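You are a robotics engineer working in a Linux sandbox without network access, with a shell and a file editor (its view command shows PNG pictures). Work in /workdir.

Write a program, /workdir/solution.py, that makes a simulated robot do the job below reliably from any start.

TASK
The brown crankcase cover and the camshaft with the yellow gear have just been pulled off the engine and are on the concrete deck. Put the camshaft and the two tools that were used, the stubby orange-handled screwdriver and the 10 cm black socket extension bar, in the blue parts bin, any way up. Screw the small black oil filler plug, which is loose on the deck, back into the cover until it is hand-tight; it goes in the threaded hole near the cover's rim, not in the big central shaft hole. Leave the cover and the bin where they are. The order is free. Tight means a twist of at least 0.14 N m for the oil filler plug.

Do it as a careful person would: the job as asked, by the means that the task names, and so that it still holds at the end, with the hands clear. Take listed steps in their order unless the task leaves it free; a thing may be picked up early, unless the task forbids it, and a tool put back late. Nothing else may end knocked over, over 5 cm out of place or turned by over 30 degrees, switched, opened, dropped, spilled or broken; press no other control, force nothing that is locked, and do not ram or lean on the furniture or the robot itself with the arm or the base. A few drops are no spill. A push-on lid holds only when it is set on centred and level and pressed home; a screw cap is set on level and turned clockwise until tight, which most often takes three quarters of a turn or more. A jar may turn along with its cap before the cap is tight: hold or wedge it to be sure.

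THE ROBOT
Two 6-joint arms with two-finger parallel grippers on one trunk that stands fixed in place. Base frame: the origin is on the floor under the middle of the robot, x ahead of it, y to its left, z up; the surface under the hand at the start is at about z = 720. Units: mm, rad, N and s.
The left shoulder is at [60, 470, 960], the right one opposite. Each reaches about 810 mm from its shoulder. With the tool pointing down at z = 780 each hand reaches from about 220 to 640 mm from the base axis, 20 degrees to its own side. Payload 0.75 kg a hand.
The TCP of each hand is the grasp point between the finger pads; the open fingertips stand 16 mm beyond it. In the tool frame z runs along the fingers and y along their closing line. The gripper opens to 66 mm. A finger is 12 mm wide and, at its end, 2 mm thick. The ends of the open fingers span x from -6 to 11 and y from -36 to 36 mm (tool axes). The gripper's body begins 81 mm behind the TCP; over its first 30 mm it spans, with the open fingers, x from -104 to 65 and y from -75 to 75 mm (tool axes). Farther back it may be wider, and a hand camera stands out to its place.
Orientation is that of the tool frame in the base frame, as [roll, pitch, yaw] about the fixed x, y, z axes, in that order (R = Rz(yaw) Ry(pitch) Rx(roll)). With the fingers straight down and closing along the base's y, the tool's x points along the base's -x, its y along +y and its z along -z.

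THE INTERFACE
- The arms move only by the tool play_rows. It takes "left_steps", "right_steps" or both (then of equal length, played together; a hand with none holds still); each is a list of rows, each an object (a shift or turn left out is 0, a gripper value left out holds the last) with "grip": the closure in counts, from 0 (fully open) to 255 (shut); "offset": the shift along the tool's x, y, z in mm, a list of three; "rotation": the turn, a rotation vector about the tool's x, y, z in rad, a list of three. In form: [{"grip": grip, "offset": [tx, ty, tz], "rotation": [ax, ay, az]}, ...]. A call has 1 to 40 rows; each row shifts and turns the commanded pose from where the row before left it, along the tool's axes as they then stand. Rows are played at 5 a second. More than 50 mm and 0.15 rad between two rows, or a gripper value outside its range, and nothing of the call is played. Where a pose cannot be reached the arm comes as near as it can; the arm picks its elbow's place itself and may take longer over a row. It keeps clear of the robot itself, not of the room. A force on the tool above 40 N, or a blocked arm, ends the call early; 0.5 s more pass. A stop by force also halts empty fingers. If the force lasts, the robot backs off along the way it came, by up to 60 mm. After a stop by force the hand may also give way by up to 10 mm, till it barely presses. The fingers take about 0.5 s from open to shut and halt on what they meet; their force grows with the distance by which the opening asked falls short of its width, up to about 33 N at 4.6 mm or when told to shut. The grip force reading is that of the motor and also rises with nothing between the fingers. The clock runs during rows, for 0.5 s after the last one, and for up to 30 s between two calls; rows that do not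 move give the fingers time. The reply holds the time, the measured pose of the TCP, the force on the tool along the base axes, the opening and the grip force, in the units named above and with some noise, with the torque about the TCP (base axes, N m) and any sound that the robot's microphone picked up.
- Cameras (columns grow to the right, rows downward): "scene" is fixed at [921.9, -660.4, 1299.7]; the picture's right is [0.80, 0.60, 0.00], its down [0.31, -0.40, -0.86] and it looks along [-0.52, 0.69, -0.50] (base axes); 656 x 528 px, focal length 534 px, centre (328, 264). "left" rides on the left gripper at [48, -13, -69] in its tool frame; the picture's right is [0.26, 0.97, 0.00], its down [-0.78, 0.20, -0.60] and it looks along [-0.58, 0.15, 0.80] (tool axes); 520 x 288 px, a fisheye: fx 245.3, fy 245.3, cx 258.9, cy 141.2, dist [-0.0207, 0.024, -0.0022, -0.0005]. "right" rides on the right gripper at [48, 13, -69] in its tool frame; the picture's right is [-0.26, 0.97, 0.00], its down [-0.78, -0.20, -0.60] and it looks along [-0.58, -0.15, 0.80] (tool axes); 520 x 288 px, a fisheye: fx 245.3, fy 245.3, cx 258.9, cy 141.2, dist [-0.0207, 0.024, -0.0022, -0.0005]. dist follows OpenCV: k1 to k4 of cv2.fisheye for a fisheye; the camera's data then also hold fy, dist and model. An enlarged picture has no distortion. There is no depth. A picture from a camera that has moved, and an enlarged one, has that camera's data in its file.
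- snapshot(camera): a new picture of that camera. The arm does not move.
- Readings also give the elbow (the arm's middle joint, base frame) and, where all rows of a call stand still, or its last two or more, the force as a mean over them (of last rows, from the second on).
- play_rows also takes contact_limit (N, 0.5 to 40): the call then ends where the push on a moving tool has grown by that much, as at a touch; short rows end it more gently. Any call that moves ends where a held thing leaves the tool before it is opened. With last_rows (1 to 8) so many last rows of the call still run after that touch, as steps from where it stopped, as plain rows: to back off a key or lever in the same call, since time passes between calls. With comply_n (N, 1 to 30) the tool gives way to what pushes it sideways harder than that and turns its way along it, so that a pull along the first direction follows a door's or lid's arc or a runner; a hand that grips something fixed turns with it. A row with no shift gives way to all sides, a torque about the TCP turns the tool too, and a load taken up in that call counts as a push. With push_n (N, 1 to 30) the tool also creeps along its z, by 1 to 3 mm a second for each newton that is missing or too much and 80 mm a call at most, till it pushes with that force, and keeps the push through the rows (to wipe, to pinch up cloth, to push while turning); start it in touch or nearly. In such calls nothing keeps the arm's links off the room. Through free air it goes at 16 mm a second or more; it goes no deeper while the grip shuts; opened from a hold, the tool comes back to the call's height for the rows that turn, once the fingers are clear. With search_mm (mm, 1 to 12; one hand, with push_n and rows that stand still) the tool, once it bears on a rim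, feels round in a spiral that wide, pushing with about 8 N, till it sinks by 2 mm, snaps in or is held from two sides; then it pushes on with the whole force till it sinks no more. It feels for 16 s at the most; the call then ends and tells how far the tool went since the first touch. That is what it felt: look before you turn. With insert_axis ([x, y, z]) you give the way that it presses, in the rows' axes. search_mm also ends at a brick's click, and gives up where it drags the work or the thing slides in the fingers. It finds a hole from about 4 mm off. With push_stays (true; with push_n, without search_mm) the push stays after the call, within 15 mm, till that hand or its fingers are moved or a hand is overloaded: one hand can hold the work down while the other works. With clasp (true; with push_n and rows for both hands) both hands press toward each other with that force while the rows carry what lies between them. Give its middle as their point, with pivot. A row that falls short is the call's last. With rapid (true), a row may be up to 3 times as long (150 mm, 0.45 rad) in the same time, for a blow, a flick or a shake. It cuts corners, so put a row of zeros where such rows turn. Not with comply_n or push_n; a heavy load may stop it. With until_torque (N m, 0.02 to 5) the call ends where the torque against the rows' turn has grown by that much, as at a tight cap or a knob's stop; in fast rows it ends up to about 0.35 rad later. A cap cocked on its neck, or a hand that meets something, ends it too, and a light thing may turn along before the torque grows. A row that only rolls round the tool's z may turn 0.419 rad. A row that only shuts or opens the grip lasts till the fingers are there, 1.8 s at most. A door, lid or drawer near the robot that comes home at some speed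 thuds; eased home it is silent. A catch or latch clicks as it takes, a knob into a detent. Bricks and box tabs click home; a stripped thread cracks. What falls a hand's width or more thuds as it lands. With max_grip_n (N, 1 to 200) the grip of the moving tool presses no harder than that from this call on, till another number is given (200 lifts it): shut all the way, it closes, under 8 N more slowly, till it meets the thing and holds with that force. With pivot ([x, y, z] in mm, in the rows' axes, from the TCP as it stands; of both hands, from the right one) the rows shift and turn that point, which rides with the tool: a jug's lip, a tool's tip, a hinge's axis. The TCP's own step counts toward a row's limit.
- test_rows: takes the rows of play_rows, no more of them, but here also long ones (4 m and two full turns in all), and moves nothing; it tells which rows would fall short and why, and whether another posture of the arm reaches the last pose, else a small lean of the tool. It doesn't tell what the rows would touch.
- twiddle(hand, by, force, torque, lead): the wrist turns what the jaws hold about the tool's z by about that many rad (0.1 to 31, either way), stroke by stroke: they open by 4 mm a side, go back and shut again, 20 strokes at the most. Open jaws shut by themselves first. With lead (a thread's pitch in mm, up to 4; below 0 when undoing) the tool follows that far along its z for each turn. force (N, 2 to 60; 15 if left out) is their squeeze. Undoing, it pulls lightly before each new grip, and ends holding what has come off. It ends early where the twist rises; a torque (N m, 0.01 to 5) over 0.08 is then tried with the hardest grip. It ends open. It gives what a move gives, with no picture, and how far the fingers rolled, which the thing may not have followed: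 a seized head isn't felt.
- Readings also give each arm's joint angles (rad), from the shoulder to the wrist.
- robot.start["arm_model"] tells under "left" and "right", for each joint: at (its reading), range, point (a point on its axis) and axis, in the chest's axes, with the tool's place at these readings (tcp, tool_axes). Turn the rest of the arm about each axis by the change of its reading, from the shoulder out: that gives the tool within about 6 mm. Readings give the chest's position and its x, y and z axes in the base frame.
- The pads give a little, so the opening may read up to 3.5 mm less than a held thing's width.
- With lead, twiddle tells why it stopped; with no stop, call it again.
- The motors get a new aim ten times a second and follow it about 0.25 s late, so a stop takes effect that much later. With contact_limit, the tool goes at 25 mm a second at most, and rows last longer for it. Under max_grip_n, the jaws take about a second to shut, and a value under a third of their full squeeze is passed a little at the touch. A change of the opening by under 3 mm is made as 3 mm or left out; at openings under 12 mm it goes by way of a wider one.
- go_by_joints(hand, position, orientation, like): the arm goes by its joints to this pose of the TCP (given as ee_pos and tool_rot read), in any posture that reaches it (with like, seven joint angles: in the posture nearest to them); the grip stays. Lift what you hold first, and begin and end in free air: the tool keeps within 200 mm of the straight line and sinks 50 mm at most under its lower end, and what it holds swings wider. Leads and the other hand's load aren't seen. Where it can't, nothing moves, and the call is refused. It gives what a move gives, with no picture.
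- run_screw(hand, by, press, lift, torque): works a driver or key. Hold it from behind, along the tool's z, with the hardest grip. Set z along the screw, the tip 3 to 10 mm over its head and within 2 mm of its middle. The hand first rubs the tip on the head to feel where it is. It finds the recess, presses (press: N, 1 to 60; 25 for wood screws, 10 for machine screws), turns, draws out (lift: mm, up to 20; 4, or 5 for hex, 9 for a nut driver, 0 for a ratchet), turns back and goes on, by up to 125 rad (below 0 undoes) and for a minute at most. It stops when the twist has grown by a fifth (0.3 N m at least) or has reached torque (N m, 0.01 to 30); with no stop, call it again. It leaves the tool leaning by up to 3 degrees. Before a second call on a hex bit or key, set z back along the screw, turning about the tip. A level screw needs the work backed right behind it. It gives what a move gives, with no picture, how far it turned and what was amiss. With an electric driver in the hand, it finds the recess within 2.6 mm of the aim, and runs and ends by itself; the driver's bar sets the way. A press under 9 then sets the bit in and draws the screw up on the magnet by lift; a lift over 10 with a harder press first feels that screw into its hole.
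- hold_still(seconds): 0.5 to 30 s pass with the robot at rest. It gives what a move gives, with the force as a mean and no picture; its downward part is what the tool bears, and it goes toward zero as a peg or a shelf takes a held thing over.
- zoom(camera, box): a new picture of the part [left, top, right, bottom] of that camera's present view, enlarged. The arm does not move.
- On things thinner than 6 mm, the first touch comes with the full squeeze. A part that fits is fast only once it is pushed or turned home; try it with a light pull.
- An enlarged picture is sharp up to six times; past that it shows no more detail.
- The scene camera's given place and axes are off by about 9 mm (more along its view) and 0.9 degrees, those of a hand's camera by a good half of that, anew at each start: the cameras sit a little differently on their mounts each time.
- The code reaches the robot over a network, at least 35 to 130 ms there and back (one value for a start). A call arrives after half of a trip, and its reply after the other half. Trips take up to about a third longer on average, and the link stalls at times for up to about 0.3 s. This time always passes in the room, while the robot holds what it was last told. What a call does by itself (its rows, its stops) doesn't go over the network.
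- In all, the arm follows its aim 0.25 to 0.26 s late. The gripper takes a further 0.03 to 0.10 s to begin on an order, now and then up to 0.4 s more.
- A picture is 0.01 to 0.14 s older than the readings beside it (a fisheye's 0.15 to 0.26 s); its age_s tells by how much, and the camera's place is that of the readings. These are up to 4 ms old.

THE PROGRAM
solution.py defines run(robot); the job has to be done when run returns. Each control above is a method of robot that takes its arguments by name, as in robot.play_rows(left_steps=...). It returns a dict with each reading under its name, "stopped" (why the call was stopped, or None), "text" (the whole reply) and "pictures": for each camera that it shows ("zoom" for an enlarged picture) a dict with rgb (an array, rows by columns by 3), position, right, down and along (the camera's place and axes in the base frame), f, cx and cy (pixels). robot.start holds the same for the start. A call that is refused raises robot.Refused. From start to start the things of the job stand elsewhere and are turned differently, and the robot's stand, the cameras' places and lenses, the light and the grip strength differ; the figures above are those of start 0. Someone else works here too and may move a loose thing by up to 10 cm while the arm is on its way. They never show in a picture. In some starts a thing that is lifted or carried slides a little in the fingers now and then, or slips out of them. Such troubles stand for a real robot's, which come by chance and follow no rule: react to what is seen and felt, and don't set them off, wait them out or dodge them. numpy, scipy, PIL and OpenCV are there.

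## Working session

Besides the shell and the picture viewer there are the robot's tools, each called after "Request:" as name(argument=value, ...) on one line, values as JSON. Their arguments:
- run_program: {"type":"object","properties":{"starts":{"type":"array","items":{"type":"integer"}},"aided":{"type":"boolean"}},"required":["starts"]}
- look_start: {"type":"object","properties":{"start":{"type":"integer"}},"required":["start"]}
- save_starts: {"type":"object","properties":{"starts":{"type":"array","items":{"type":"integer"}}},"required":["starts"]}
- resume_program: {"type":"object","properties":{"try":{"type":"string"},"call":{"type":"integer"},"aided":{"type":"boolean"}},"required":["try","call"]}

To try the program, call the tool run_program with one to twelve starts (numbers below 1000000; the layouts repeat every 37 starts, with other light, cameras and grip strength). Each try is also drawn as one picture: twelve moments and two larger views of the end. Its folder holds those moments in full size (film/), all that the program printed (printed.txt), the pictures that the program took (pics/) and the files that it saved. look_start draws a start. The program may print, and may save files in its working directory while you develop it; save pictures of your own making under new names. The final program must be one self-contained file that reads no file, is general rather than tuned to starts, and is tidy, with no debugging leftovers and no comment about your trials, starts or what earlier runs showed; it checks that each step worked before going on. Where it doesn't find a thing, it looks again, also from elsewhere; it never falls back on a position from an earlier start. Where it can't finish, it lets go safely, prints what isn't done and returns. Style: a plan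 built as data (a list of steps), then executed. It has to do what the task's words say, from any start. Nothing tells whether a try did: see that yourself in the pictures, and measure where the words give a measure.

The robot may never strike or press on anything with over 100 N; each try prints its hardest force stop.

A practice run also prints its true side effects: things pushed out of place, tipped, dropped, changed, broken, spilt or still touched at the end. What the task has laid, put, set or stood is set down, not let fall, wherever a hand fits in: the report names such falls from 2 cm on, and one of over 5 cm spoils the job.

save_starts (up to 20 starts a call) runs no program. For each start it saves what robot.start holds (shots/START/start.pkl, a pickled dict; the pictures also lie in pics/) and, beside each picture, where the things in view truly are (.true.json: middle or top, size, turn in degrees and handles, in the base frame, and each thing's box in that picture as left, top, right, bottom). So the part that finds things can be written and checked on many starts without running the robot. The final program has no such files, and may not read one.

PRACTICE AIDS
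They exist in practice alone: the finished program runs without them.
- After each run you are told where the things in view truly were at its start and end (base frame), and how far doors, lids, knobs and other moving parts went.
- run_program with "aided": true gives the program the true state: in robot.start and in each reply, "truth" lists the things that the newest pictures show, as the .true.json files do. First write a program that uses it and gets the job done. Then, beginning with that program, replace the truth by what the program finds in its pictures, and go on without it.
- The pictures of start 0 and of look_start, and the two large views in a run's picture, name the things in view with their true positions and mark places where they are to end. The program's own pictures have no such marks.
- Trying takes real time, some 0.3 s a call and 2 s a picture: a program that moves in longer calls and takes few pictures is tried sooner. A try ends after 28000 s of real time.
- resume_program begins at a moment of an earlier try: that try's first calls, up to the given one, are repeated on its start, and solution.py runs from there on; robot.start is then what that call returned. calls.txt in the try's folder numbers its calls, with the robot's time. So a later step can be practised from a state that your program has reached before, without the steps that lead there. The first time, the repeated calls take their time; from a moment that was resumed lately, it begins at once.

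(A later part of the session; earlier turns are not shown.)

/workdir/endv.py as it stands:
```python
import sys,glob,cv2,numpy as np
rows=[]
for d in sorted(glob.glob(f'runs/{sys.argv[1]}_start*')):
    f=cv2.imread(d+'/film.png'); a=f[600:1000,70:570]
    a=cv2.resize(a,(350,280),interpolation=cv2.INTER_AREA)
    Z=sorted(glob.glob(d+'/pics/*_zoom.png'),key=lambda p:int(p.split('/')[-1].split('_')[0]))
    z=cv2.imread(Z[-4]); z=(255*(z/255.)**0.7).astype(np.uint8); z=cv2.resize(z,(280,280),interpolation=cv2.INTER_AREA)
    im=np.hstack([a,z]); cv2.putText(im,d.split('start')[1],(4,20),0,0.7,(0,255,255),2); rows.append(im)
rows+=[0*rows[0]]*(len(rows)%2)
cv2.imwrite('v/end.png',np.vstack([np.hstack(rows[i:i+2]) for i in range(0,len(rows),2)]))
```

Request:
run_program(starts=[1389,1426,1374,1376,1383,1398,1381,1409])

```text
start 1389: the program ran to its end; ended at 729 s after 429 calls; force stops 2, the hardest at 40 N; side effects: none; picture: runs/061_start1389/film.png
truly, at the start (base frame, mm): camshaft middle [382.0, 289.0, 793.0], turned 53.0 degrees; parts bin top [566.0, 241.0, 724.0], turned -172.0 degrees; stubby screwdriver middle [235.0, 337.0, 734.0], turned 72.0 degrees; parts bin middle [566.0, 241.0, 782.0], turned -172.0 degrees; extension bar middle [240.0, 187.0, 729.0], turned -148.0 degrees; crankcase cover middle [548.0, -70.0, 748.0], turned -160.0 degrees; oil filler plug middle [550.0, -240.0, 738.0], turned 0.0 degrees
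truly, at the end (base frame, mm): camshaft middle [578.0, 200.0, 797.0], turned 123.0 degrees; parts bin top [566.0, 241.0, 724.0], turned -172.0 degrees; stubby screwdriver middle [582.0, 252.0, 737.0], turned 31.0 degrees; parts bin middle [566.0, 241.0, 782.0], turned -172.0 degrees; extension bar middle [557.0, 283.0, 733.0], turned -36.0 degrees; crankcase cover middle [550.0, -56.0, 748.0], turned -163.0 degrees; plaster flake middle [354.0, 659.0, 721.0], turned -40.0 degrees
Done: survey the deck.
Done: put the extension bar in the bin.
Done: put the screwdriver in the bin.
Done: put the camshaft in the bin.
Done: set the filler plug in its hole.
Trouble (screw the filler plug tight): the right arm was stopped: stopped in row 4 (right hand): the force on the tool passed its limit at 40 N (the readings are from after the stop); the commanded pose is now the measured one.
Trouble (screw the filler plug tight): the right arm was stopped: stopped in row 3 (right hand): the force on the tool passed its limit at 40 N (the readings are from after the stop); the commanded pose is now the measured one.
The plug stands fast against 0.32 N m.
Done: screw the filler plug tight.
Done: move the hands clear.
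The job is done.

start 1426: the program ran to its end; ended at 805 s after 455 calls; force stops 1, the hardest at 40 N; side effects: none; picture: runs/061_start1426/film.png
truly, at the start (base frame, mm): camshaft middle [382.0, 289.0, 793.0], turned 53.0 degrees; parts bin top [566.0, 241.0, 724.0], turned -172.0 degrees; stubby screwdriver middle [235.0, 337.0, 734.0], turned 72.0 degrees; parts bin middle [566.0, 241.0, 782.0], turned -172.0 degrees; extension bar middle [240.0, 187.0, 729.0], turned -148.0 degrees; crankcase cover middle [548.0, -70.0, 748.0], turned -160.0 degrees
truly, at the end (base frame, mm): camshaft middle [561.0, 220.0, 755.0], turned 53.0 degrees; parts bin top [565.0, 241.0, 724.0], turned -172.0 degrees; stubby screwdriver middle [585.0, 282.0, 737.0], turned 46.0 degrees; parts bin middle [565.0, 241.0, 782.0], turned -172.0 degrees; extension bar middle [556.0, 305.0, 731.0], turned -164.0 degrees; crankcase cover middle [544.0, -61.0, 748.0], turned -164.0 degrees; plaster flake middle [354.0, 659.0, 721.0], turned -40.0 degrees
Done: survey the deck.
Done: put the extension bar in the bin.
Done: put the screwdriver in the bin.
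Done: put the camshaft in the bin.
Done: set the filler plug in its hole.
Trouble (screw the filler plug tight): the right arm was stopped: stopped in row 4 (right hand): the force on the tool passed its limit at 40 N (the readings are from after the stop); the commanded pose is now the measured one.
The plug stands fast against 0.40 N m.
Done: screw the filler plug tight.
Done: move the hands clear.
The job is done.

start 1374: the program ran to its end; ended at 694 s after 425 calls; force stops 1, the hardest at 40 N; side effects: none; picture: runs/061_start1374/film.png
truly, at the start (base frame, mm): camshaft middle [356.0, 242.0, 793.0], turned -122.0 degrees; parts bin top [578.0, 301.0, 724.0], turned -136.0 degrees; stubby screwdriver middle [332.0, 375.0, 734.0], turned -64.0 degrees; parts bin middle [578.0, 301.0, 782.0], turned -136.0 degrees; extension bar middle [358.0, 35.0, 729.0], turned 83.0 degrees; crankcase cover middle [566.0, 9.0, 748.0], turned -2.0 degrees
truly, at the end (base frame, mm): camshaft middle [586.0, 283.0, 797.0], turned -102.0 degrees; parts bin top [578.0, 301.0, 724.0], turned -136.0 degrees; stubby screwdriver middle [532.0, 342.0, 737.0], turned 34.0 degrees; parts bin middle [578.0, 301.0, 782.0], turned -136.0 degrees; extension bar middle [560.0, 317.0, 731.0], turned -146.0 degrees; crankcase cover middle [561.0, 5.0, 748.0], turned -5.0 degrees; plaster flake middle [404.0, 659.0, 721.0], turned -40.0 degrees
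Done: survey the deck.
Done: put the extension bar in the bin.
Done: put the screwdriver in the bin.
Done: put the camshaft in the bin.
The plug is pushed no further: the right arm was stopped: stopped in row 7 (right hand): the force on the tool passed its limit at 40 N (the readings are from after the stop); the commanded pose is now the measured one.
Done: set the filler plug in its hole.
The plug stands fast against 0.39 N m.
Done: screw the filler plug tight.
Done: move the hands clear.
The job is done.

start 1376: the program ran to its end; ended at 575 s after 352 calls; force stops 0; side effects: none; picture: runs/061_start1376/film.png
truly, at the start (base frame, mm): camshaft middle [299.0, 254.0, 793.0], turned -129.0 degrees; parts bin top [561.0, 239.0, 724.0], turned -88.0 degrees; stubby screwdriver middle [446.0, 442.0, 734.0], turned -100.0 degrees; parts bin middle [561.0, 239.0, 782.0], turned -88.0 degrees; extension bar middle [301.0, 131.0, 729.0], turned 29.0 degrees; crankcase cover middle [537.0, -5.0, 748.0], turned -5.0 degrees
truly, at the end (base frame, mm): camshaft middle [596.0, 245.0, 797.0], turned -66.0 degrees; parts bin top [561.0, 239.0, 724.0], turned -88.0 degrees; stubby screwdriver middle [546.0, 248.0, 741.0], turned 70.0 degrees; parts bin middle [561.0, 239.0, 782.0], turned -88.0 degrees; extension bar middle [518.0, 232.0, 733.0], turned 72.0 degrees; crankcase cover middle [536.0, -6.0, 748.0], turned -6.0 degrees; plaster flake middle [404.0, 659.0, 721.0], turned -40.0 degrees
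Done: survey the deck.
Done: put the extension bar in the bin.
Done: put the screwdriver in the bin.
Done: put the camshaft in the bin.
Done: set the filler plug in its hole.
The plug stands fast against 0.38 N m.
Done: screw the filler plug tight.
Done: move the hands clear.
The job is done.

start 1383: the program ran to its end; ended at 855 s after 486 calls; force stops 0; side effects: none; picture: runs/061_start1383/film.png
truly, at the start (base frame, mm): camshaft middle [351.0, 253.0, 793.0], turned -14.0 degrees; stubby screwdriver middle [370.0, 441.0, 734.0], turned 55.0 degrees; parts bin middle [646.0, 289.0, 782.0], turned 159.0 degrees; extension bar middle [340.0, 40.0, 729.0], turned -109.0 degrees; crankcase cover middle [567.0, -49.0, 748.0], turned 161.0 degrees
truly, at the end (base frame, mm): camshaft middle [628.0, 258.0, 797.0], turned -53.0 degrees; stubby screwdriver middle [657.0, 291.0, 737.0], turned 137.0 degrees; parts bin middle [646.0, 289.0, 782.0], turned 159.0 degrees; extension bar middle [670.0, 319.0, 733.0], turned 106.0 degrees; crankcase cover middle [563.0, -51.0, 748.0], turned 160.0 degrees; plaster flake middle [454.0, 659.0, 721.0], turned -40.0 degrees
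Done: survey the deck.
Done: put the extension bar in the bin.
Done: put the screwdriver in the bin.
Done: put the camshaft in the bin.
Done: set the filler plug in its hole.
The plug stands fast against 0.37 N m.
Done: screw the filler plug tight.
Done: move the hands clear.
The job is done.

start 1398: the program ran to its end; ended at 989 s after 527 calls; force stops 0; side effects: none; picture: runs/061_start1398/film.png
truly, at the start (base frame, mm): camshaft middle [383.0, 387.0, 793.0], turned -120.0 degrees; parts bin top [609.0, 348.0, 724.0], turned -69.0 degrees; stubby screwdriver middle [279.0, 522.0, 734.0], turned 129.0 degrees; parts bin middle [609.0, 348.0, 782.0], turned -69.0 degrees; extension bar middle [267.0, 118.0, 729.0], turned 168.0 degrees; crankcase cover middle [548.0, 29.0, 748.0], turned 153.0 degrees; oil filler plug middle [550.0, -190.0, 738.0], turned 0.0 degrees
truly, at the end (base frame, mm): camshaft middle [626.0, 358.0, 797.0], turned 33.0 degrees; parts bin top [609.0, 348.0, 724.0], turned -69.0 degrees; stubby screwdriver middle [589.0, 342.0, 737.0], turned 133.0 degrees; parts bin middle [609.0, 348.0, 782.0], turned -69.0 degrees; extension bar middle [564.0, 331.0, 733.0], turned -90.0 degrees; crankcase cover middle [555.0, 47.0, 748.0], turned 148.0 degrees; plaster flake middle [354.0, 709.0, 721.0], turned -40.0 degrees
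Done: survey the deck.
Done: put the extension bar in the bin.
Done: put the screwdriver in the bin.
Done: put the camshaft in the bin.
Done: set the filler plug in its hole.
The plug stands fast against 0.41 N m.
Done: screw the filler plug tight.
Done: move the hands clear.
The job is done.

start 1381: the program ran to its end; ended at 603 s after 356 calls; force stops 0; side effects: none; picture: runs/061_start1381/film.png
truly, at the start (base frame, mm): camshaft middle [424.0, 166.0, 793.0], turned 142.0 degrees; stubby screwdriver middle [304.0, 287.0, 734.0], turned 32.0 degrees; parts bin middle [605.0, 201.0, 782.0], turned -163.0 degrees; extension bar middle [307.0, -2.0, 729.0], turned 163.0 degrees; crankcase cover middle [551.0, -139.0, 748.0], turned -5.0 degrees; oil filler plug middle [600.0, -290.0, 738.0], turned 0.0 degrees
truly, at the end (base frame, mm): camshaft middle [612.0, 159.0, 797.0], turned 129.0 degrees; parts bin top [605.0, 201.0, 724.0], turned -163.0 degrees; stubby screwdriver middle [606.0, 201.0, 737.0], turned -160.0 degrees; parts bin middle [605.0, 201.0, 782.0], turned -163.0 degrees; extension bar middle [592.0, 257.0, 731.0], turned -155.0 degrees; crankcase cover middle [539.0, -148.0, 748.0], turned -6.0 degrees; plaster flake middle [404.0, 609.0, 721.0], turned -40.0 degrees; oil filler plug middle [457.0, -181.0, 782.0], turned -81.0 degrees
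Done: survey the deck.
Done: put the extension bar in the bin.
Done: put the screwdriver in the bin.
Done: put the camshaft in the bin.
Done: set the filler plug in its hole.
The plug stands fast against 0.31 N m.
Done: screw the filler plug tight.
Done: move the hands clear.
The job is done.

start 1409: the program ran to its end; ended at 640 s after 390 calls; force stops 0; side effects: none; picture: runs/061_start1409/film.png
truly, at the start (base frame, mm): camshaft middle [272.0, 108.0, 793.0], turned -83.0 degrees; stubby screwdriver middle [316.0, 530.0, 734.0], turned 74.0 degrees; parts bin middle [613.0, 286.0, 782.0], turned -133.0 degrees; extension bar middle [379.0, 101.0, 729.0], turned -79.0 degrees; crankcase cover middle [594.0, -28.0, 748.0], turned 12.0 degrees
truly, at the end (base frame, mm): camshaft middle [617.0, 274.0, 797.0], turned 32.0 degrees; parts bin top [613.0, 286.0, 724.0], turned -133.0 degrees; stubby screwdriver middle [589.0, 345.0, 747.0], turned -20.0 degrees; parts bin middle [613.0, 286.0, 782.0], turned -133.0 degrees; extension bar middle [581.0, 315.0, 733.0], turned 28.0 degrees; crankcase cover middle [592.0, -30.0, 748.0], turned 12.0 degrees; plaster flake middle [354.0, 659.0, 721.0], turned -40.0 degrees
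Done: survey the deck.
Done: put the extension bar in the bin.
Done: put the screwdriver in the bin.
Done: put the camshaft in the bin.
Done: set the filler plug in its hole.
The plug stands fast against 0.33 N m.
Done: screw the filler plug tight.
Done: move the hands clear.
The job is done.
```

```bash
cd /workdir && python3 endv.py 061
```

```text
(no output)
```

View /workdir/v/end.png

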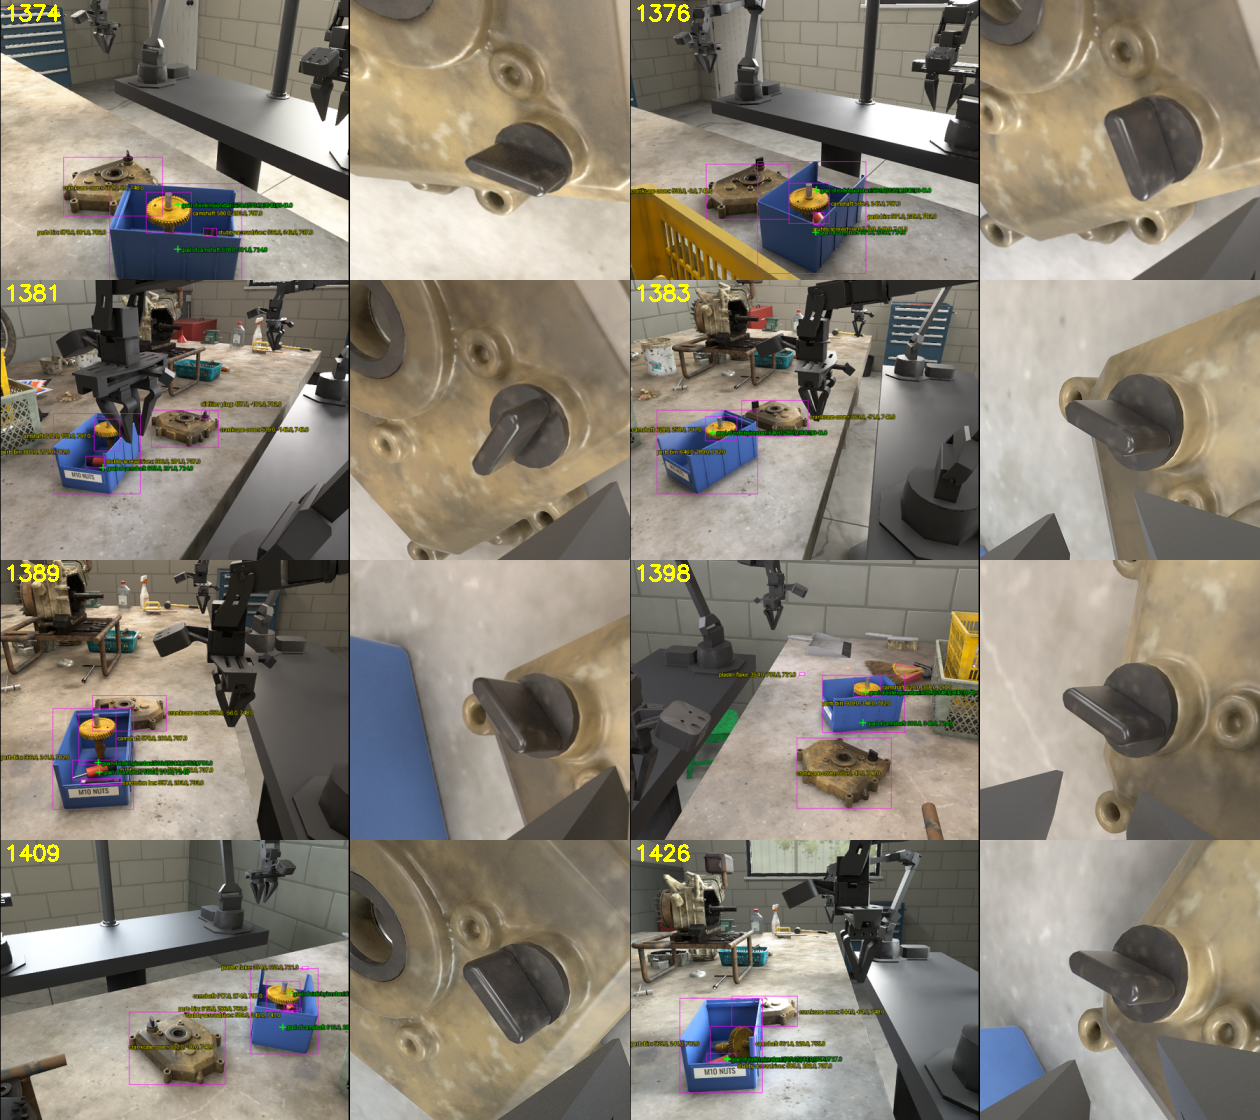

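Request:
run_program(starts=[1452,1454,1456,1458,1459,1462,1464,1467])

```text
start 1452: the program ran to its end; ended at 657 s after 394 calls; force stops 0; side effects: none; picture: runs/062_start1452/film.png
truly, at the start (base frame, mm): camshaft middle [287.0, 238.0, 793.0], turned 170.0 degrees; parts bin top [660.0, 335.0, 724.0], turned -61.0 degrees; stubby screwdriver middle [342.0, 418.0, 734.0], turned -97.0 degrees; parts bin middle [660.0, 335.0, 782.0], turned -61.0 degrees; extension bar middle [297.0, 64.0, 729.0], turned -78.0 degrees; crankcase cover middle [550.0, -59.0, 748.0], turned -5.0 degrees
truly, at the end (base frame, mm): camshaft middle [675.0, 349.0, 797.0], turned 68.0 degrees; parts bin top [660.0, 335.0, 724.0], turned -61.0 degrees; stubby screwdriver middle [638.0, 320.0, 737.0], turned 111.0 degrees; parts bin middle [660.0, 335.0, 782.0], turned -61.0 degrees; extension bar middle [622.0, 306.0, 733.0], turned 69.0 degrees; crankcase cover middle [544.0, -68.0, 748.0], turned -5.0 degrees; plaster flake middle [404.0, 659.0, 721.0], turned -40.0 degrees; oil filler plug middle [462.0, -102.0, 782.0], turned -52.0 degrees
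Done: survey the deck.
Done: put the extension bar in the bin.
Done: put the screwdriver in the bin.
Done: put the camshaft in the bin.
Done: set the filler plug in its hole.
The plug stands fast against 0.40 N m.
Done: screw the filler plug tight.
Done: move the hands clear.
The job is done.

start 1454: the program ran to its end; ended at 724 s after 417 calls; force stops 0; side effects: none; picture: runs/062_start1454/film.png
truly, at the start (base frame, mm): camshaft middle [336.0, 189.0, 793.0], turned -95.0 degrees; stubby screwdriver middle [224.0, 195.0, 734.0], turned -111.0 degrees; parts bin middle [600.0, 321.0, 782.0], turned -128.0 degrees; extension bar middle [246.0, -19.0, 729.0], turned -49.0 degrees; crankcase cover middle [567.0, -2.0, 748.0], turned 86.0 degrees; oil filler plug middle [550.0, -290.0, 738.0], turned 0.0 degrees
truly, at the end (base frame, mm): camshaft middle [632.0, 308.0, 797.0], turned 68.0 degrees; parts bin top [600.0, 321.0, 724.0], turned -128.0 degrees; stubby screwdriver middle [584.0, 324.0, 749.0], turned -43.0 degrees; parts bin middle [600.0, 321.0, 782.0], turned -128.0 degrees; extension bar middle [589.0, 334.0, 733.0], turned -145.0 degrees; crankcase cover middle [573.0, 0.0, 748.0], turned 88.0 degrees; plaster flake middle [354.0, 609.0, 721.0], turned -40.0 degrees
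Done: survey the deck.
Done: put the extension bar in the bin.
Done: put the screwdriver in the bin.
Done: put the camshaft in the bin.
Done: set the filler plug in its hole.
The plug stands fast against 0.36 N m.
Done: screw the filler plug tight.
Done: move the hands clear.
The job is done.

start 1456: the program ran to its end; ended at 557 s after 357 calls; force stops 0; side effects: none; picture: runs/062_start1456/film.png
truly, at the start (base frame, mm): camshaft middle [421.0, 280.0, 793.0], turned -124.0 degrees; stubby screwdriver middle [366.0, 512.0, 734.0], turned -99.0 degrees; parts bin middle [668.0, 323.0, 782.0], turned -152.0 degrees; extension bar middle [249.0, 157.0, 729.0], turned -137.0 degrees; crankcase cover middle [452.0, 29.0, 748.0], turned 90.0 degrees
truly, at the end (base frame, mm): camshaft middle [671.0, 297.0, 797.0], turned -128.0 degrees; stubby screwdriver middle [662.0, 344.0, 737.0], turned -133.0 degrees; parts bin middle [668.0, 323.0, 782.0], turned -152.0 degrees; extension bar middle [636.0, 385.0, 729.0], turned -116.0 degrees; crankcase cover middle [457.0, 29.0, 748.0], turned 89.0 degrees; plaster flake middle [354.0, 709.0, 721.0], turned -40.0 degrees
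Done: survey the deck.
Done: put the extension bar in the bin.
Done: put the screwdriver in the bin.
Done: put the camshaft in the bin.
Done: set the filler plug in its hole.
The plug stands fast against 0.44 N m.
Done: screw the filler plug tight.
Done: move the hands clear.
The job is done.

start 1458: the program ran to its end; ended at 772 s after 464 calls; force stops 0; side effects: none; picture: runs/062_start1458/film.png
truly, at the start (base frame, mm): camshaft middle [386.0, 257.0, 793.0], turned 126.0 degrees; parts bin top [679.0, 304.0, 724.0], turned 139.0 degrees; stubby screwdriver middle [470.0, 411.0, 734.0], turned 34.0 degrees; parts bin middle [679.0, 304.0, 782.0], turned 139.0 degrees; extension bar middle [294.0, 56.0, 729.0], turned -48.0 degrees; crankcase cover middle [550.0, -5.0, 748.0], turned -16.0 degrees; oil filler plug middle [600.0, -240.0, 738.0], turned 0.0 degrees
truly, at the end (base frame, mm): camshaft middle [647.0, 278.0, 797.0], turned 158.0 degrees; parts bin top [679.0, 304.0, 724.0], turned 139.0 degrees; stubby screwdriver middle [681.0, 303.0, 737.0], turned 147.0 degrees; parts bin middle [679.0, 304.0, 782.0], turned 139.0 degrees; extension bar middle [720.0, 331.0, 731.0], turned -54.0 degrees; crankcase cover middle [544.0, -6.0, 748.0], turned -17.0 degrees; plaster flake middle [404.0, 659.0, 721.0], turned -40.0 degrees
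Done: survey the deck.
Done: put the extension bar in the bin.
Done: put the screwdriver in the bin.
Done: put the camshaft in the bin.
Done: set the filler plug in its hole.
The plug stands fast against 0.48 N m.
Done: screw the filler plug tight.
Done: move the hands clear.
The job is done.

start 1459: the program ran to its end; ended at 821 s after 449 calls; force stops 0; side effects: none; picture: runs/062_start1459/film.png
truly, at the start (base frame, mm): camshaft middle [340.0, 259.0, 793.0], turned -56.0 degrees; parts bin top [686.0, 297.0, 724.0], turned -83.0 degrees; stubby screwdriver middle [439.0, 300.0, 734.0], turned -99.0 degrees; parts bin middle [686.0, 297.0, 782.0], turned -83.0 degrees; extension bar middle [289.0, 134.0, 729.0], turned -73.0 degrees; crankcase cover middle [552.0, 7.0, 748.0], turned -148.0 degrees; oil filler plug middle [600.0, -240.0, 738.0], turned 0.0 degrees
truly, at the end (base frame, mm): camshaft middle [622.0, 291.0, 797.0], turned -120.0 degrees; parts bin top [686.0, 297.0, 724.0], turned -83.0 degrees; stubby screwdriver middle [680.0, 308.0, 737.0], turned 93.0 degrees; parts bin middle [686.0, 297.0, 782.0], turned -83.0 degrees; extension bar middle [650.0, 287.0, 731.0], turned -85.0 degrees; crankcase cover middle [552.0, 8.0, 748.0], turned -148.0 degrees; plaster flake middle [404.0, 659.0, 721.0], turned -40.0 degrees
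Done: survey the deck.
Done: put the extension bar in the bin.
Done: put the screwdriver in the bin.
Done: put the camshaft in the bin.
Done: set the filler plug in its hole.
The plug stands fast against 0.45 N m.
Done: screw the filler plug tight.
Done: move the hands clear.
The job is done.

start 1462: the program ran to its end; ended at 737 s after 437 calls; force stops 0; side effects: none; picture: runs/062_start1462/film.png
truly, at the start (base frame, mm): camshaft middle [410.0, 154.0, 793.0], turned 161.0 degrees; parts bin top [612.0, 230.0, 724.0], turned -36.0 degrees; stubby screwdriver middle [337.0, 339.0, 734.0], turned -116.0 degrees; parts bin middle [612.0, 230.0, 782.0], turned -36.0 degrees; extension bar middle [293.0, 62.0, 729.0], turned -15.0 degrees; crankcase cover middle [487.0, -181.0, 748.0], turned -174.0 degrees
truly, at the end (base frame, mm): camshaft middle [619.0, 256.0, 797.0], turned -82.0 degrees; parts bin top [612.0, 230.0, 724.0], turned -36.0 degrees; stubby screwdriver middle [564.0, 176.0, 737.0], turned 119.0 degrees; parts bin middle [612.0, 230.0, 782.0], turned -36.0 degrees; extension bar middle [609.0, 219.0, 733.0], turned 102.0 degrees; crankcase cover middle [499.0, -167.0, 748.0], turned -173.0 degrees; plaster flake middle [404.0, 559.0, 721.0], turned -40.0 degrees
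Done: survey the deck.
Done: put the extension bar in the bin.
Done: put the screwdriver in the bin.
Done: put the camshaft in the bin.
Done: set the filler plug in its hole.
The plug stands fast against 0.31 N m.
Done: screw the filler plug tight.
Done: move the hands clear.
The job is done.

start 1464: the program ran to its end; ended at 587 s after 362 calls; force stops 0; side effects: none; picture: runs/062_start1464/film.png
truly, at the start (base frame, mm): camshaft middle [352.0, 297.0, 793.0], turned -20.0 degrees; parts bin top [649.0, 364.0, 724.0], turned -155.0 degrees; stubby screwdriver middle [408.0, 550.0, 734.0], turned 18.0 degrees; parts bin middle [649.0, 364.0, 782.0], turned -155.0 degrees; extension bar middle [276.0, 132.0, 729.0], turned 169.0 degrees; crankcase cover middle [471.0, -9.0, 748.0], turned 80.0 degrees; oil filler plug middle [550.0, -190.0, 738.0], turned 0.0 degrees
truly, at the end (base frame, mm): camshaft middle [648.0, 350.0, 797.0], turned -130.0 degrees; parts bin top [649.0, 364.0, 724.0], turned -155.0 degrees; stubby screwdriver middle [617.0, 429.0, 737.0], turned -153.0 degrees; parts bin middle [649.0, 364.0, 782.0], turned -155.0 degrees; extension bar middle [632.0, 403.0, 733.0], turned 177.0 degrees; crankcase cover middle [479.0, -11.0, 748.0], turned 81.0 degrees; plaster flake middle [354.0, 709.0, 721.0], turned -40.0 degrees
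Done: survey the deck.
Done: put the extension bar in the bin.
Done: put the screwdriver in the bin.
Done: put the camshaft in the bin.
Done: set the filler plug in its hole.
The plug stands fast against 0.39 N m.
Done: screw the filler plug tight.
Done: move the hands clear.
The job is done.

start 1467: the program ran to its end; ended at 751 s after 438 calls; force stops 0; side effects: none; picture: runs/062_start1467/film.png
truly, at the start (base frame, mm): camshaft middle [435.0, 198.0, 793.0], turned 119.0 degrees; parts bin top [687.0, 312.0, 724.0], turned 51.0 degrees; stubby screwdriver middle [395.0, 366.0, 734.0], turned -18.0 degrees; parts bin middle [687.0, 312.0, 782.0], turned 51.0 degrees; extension bar middle [284.0, 183.0, 729.0], turned 97.0 degrees; crankcase cover middle [461.0, -38.0, 748.0], turned 145.0 degrees; oil filler plug middle [600.0, -240.0, 738.0], turned 0.0 degrees
truly, at the end (base frame, mm): camshaft middle [653.0, 330.0, 797.0], turned 62.0 degrees; parts bin top [687.0, 312.0, 724.0], turned 51.0 degrees; stubby screwdriver middle [702.0, 286.0, 737.0], turned -103.0 degrees; parts bin middle [687.0, 312.0, 782.0], turned 51.0 degrees; extension bar middle [732.0, 278.0, 731.0], turned -97.0 degrees; crankcase cover middle [463.0, -38.0, 748.0], turned 145.0 degrees; plaster flake middle [404.0, 659.0, 721.0], turned -40.0 degrees
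Done: survey the deck.
Done: put the extension bar in the bin.
Done: put the screwdriver in the bin.
Done: put the camshaft in the bin.
Done: set the filler plug in its hole.
The plug stands fast against 0.32 N m.
Done: screw the filler plug tight.
Done: move the hands clear.
The job is done.
```

```bash
cd /workdir && python3 endv.py 062
```

```text
(no output)
```

View /workdir/v/end.png

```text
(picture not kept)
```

```bash
cd /workdir && cmp solution.py final_v4.py && echo same && grep -nE "^(import|from) " solution.py && grep -nE "open\(|pickle|trace\(|truth|/workdir" solution.py; python3 -c "print([(s,s%37) for s in (1468,1469,1470,1471)])"
```

```text
same
7:import contextlib
8:import copy
9:import functools
10:import itertools
11:from collections import namedtuple
13:import cv2
14:import numpy as np
15:from scipy.spatial import ConvexHull
16:from scipy.spatial.transform import Rotation
[(1468, 25), (1469, 26), (1470, 27), (1471, 28)]
```

Request:
run_program(starts=[1468,1469,1470,1471])

```text
start 1468: the program ran to its end; ended at 664 s after 400 calls; force stops 0; side effects: none; picture: runs/063_start1468/film.png
truly, at the start (base frame, mm): camshaft middle [391.0, 228.0, 793.0], turned -179.0 degrees; stubby screwdriver middle [320.0, 363.0, 734.0], turned 168.0 degrees; parts bin middle [638.0, 189.0, 782.0], turned -138.0 degrees; extension bar middle [319.0, -14.0, 729.0], turned 47.0 degrees; crankcase cover middle [518.0, -105.0, 748.0], turned -5.0 degrees; oil filler plug middle [600.0, -290.0, 738.0], turned 0.0 degrees
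truly, at the end (base frame, mm): camshaft middle [621.0, 197.0, 797.0], turned -68.0 degrees; parts bin top [638.0, 189.0, 724.0], turned -138.0 degrees; stubby screwdriver middle [679.0, 164.0, 737.0], turned -117.0 degrees; parts bin middle [638.0, 189.0, 782.0], turned -138.0 degrees; extension bar middle [610.0, 230.0, 733.0], turned -174.0 degrees; crankcase cover middle [509.0, -109.0, 748.0], turned -6.0 degrees; plaster flake middle [404.0, 609.0, 721.0], turned -40.0 degrees; oil filler plug middle [427.0, -141.0, 782.0], turned -144.0 degrees
Done: survey the deck.
Done: put the extension bar in the bin.
Done: put the screwdriver in the bin.
Done: put the camshaft in the bin.
Done: set the filler plug in its hole.
The plug stands fast against 0.51 N m.
Done: screw the filler plug tight.
Done: move the hands clear.
The job is done.

start 1469: the program ran to its end; ended at 587 s after 351 calls; force stops 0; side effects: none; picture: runs/063_start1469/film.png
truly, at the start (base frame, mm): camshaft middle [350.0, 211.0, 793.0], turned -78.0 degrees; parts bin top [642.0, 209.0, 724.0], turned -78.0 degrees; stubby screwdriver middle [476.0, 411.0, 734.0], turned 50.0 degrees; parts bin middle [642.0, 209.0, 782.0], turned -78.0 degrees; extension bar middle [294.0, 71.0, 729.0], turned -126.0 degrees; crankcase cover middle [569.0, -109.0, 748.0], turned 25.0 degrees
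truly, at the end (base frame, mm): camshaft middle [642.0, 214.0, 797.0], turned -122.0 degrees; parts bin top [642.0, 209.0, 724.0], turned -78.0 degrees; stubby screwdriver middle [582.0, 190.0, 737.0], turned 97.0 degrees; parts bin middle [642.0, 209.0, 782.0], turned -78.0 degrees; extension bar middle [609.0, 200.0, 733.0], turned -120.0 degrees; crankcase cover middle [564.0, -111.0, 748.0], turned 20.0 degrees; plaster flake middle [404.0, 609.0, 721.0], turned -40.0 degrees; oil filler plug middle [505.0, -177.0, 782.0], turned -65.0 degrees
Done: survey the deck.
Done: put the extension bar in the bin.
Done: put the screwdriver in the bin.
Done: put the camshaft in the bin.
Done: set the filler plug in its hole.
The plug stands fast against 0.31 N m.
Done: screw the filler plug tight.
Done: move the hands clear.
The job is done.

start 1470: the program ran to its end; ended at 636 s after 380 calls; force stops 0; side effects: none; picture: runs/063_start1470/film.png
truly, at the start (base frame, mm): camshaft middle [355.0, 173.0, 793.0], turned 2.0 degrees; parts bin top [634.0, 263.0, 724.0], turned 105.0 degrees; stubby screwdriver middle [338.0, 287.0, 734.0], turned -79.0 degrees; parts bin middle [634.0, 263.0, 782.0], turned 105.0 degrees; extension bar middle [324.0, 10.0, 729.0], turned 116.0 degrees; crankcase cover middle [564.0, -105.0, 748.0], turned 3.0 degrees
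truly, at the end (base frame, mm): camshaft middle [595.0, 260.0, 797.0], turned 40.0 degrees; parts bin top [634.0, 263.0, 724.0], turned 105.0 degrees; stubby screwdriver middle [717.0, 271.0, 737.0], turned 84.0 degrees; parts bin middle [634.0, 263.0, 782.0], turned 105.0 degrees; extension bar middle [665.0, 268.0, 731.0], turned -80.0 degrees; crankcase cover middle [561.0, -104.0, 748.0], turned -1.0 degrees; plaster flake middle [404.0, 559.0, 721.0], turned -40.0 degrees; oil filler plug middle [482.0, -145.0, 782.0], turned -61.0 degrees
Done: survey the deck.
Done: put the extension bar in the bin.
Done: put the screwdriver in the bin.
Done: put the camshaft in the bin.
Done: set the filler plug in its hole.
The plug stands fast against 0.40 N m.
Done: screw the filler plug tight.
Done: move the hands clear.
The job is done.

start 1471: the program ran to its end; ended at 741 s after 408 calls; force stops 0; side effects: extension bar was let fall 3 cm into its place; picture: runs/063_start1471/film.png
truly, at the start (base frame, mm): camshaft middle [363.0, 298.0, 793.0], turned -25.0 degrees; stubby screwdriver middle [437.0, 520.0, 734.0], turned 71.0 degrees; parts bin middle [708.0, 315.0, 782.0], turned -22.0 degrees; extension bar middle [291.0, 89.0, 729.0], turned -15.0 degrees; crankcase cover middle [555.0, -11.0, 748.0], turned 104.0 degrees; oil filler plug middle [600.0, -190.0, 738.0], turned 0.0 degrees
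truly, at the end (base frame, mm): camshaft middle [708.0, 350.0, 797.0], turned -68.0 degrees; parts bin top [707.0, 315.0, 724.0], turned -22.0 degrees; stubby screwdriver middle [714.0, 300.0, 737.0], turned 156.0 degrees; parts bin middle [707.0, 315.0, 782.0], turned -22.0 degrees; extension bar middle [696.0, 284.0, 733.0], turned -67.0 degrees; crankcase cover middle [560.0, -13.0, 748.0], turned 104.0 degrees; plaster flake middle [404.0, 709.0, 721.0], turned -40.0 degrees
Done: survey the deck.
Done: put the extension bar in the bin.
Done: put the screwdriver in the bin.
Done: put the camshaft in the bin.
Done: set the filler plug in its hole.
The plug stands fast against 0.50 N m.
Done: screw the filler plug tight.
Done: move the hands clear.
The job is done.
```

```bash
cd /workdir && python3 endv.py 063
```

```text
(no output)
```

View /workdir/v/end.png

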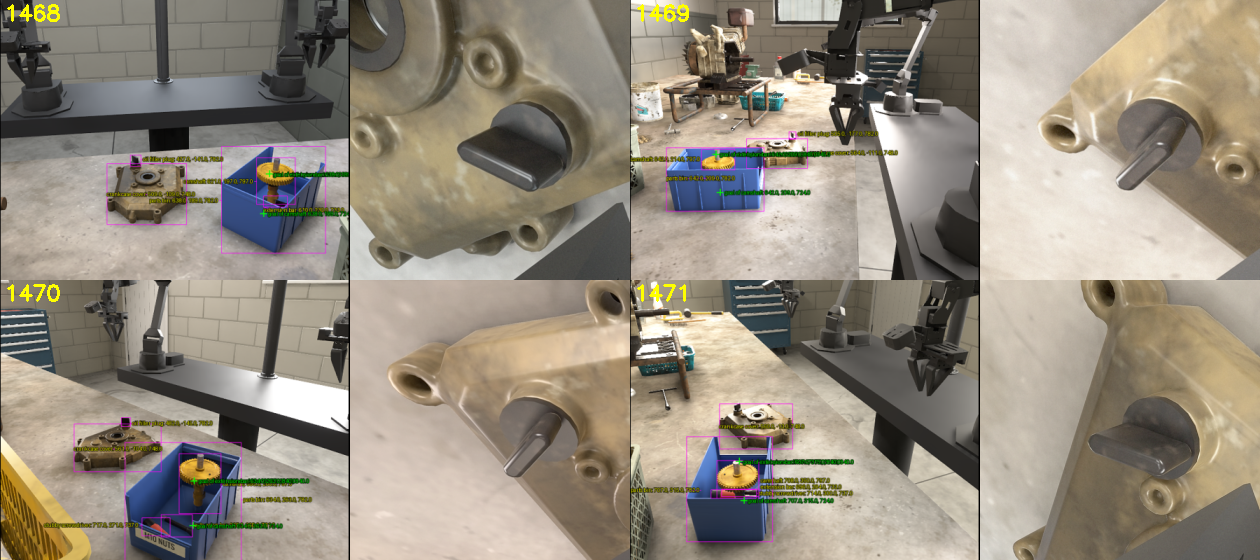

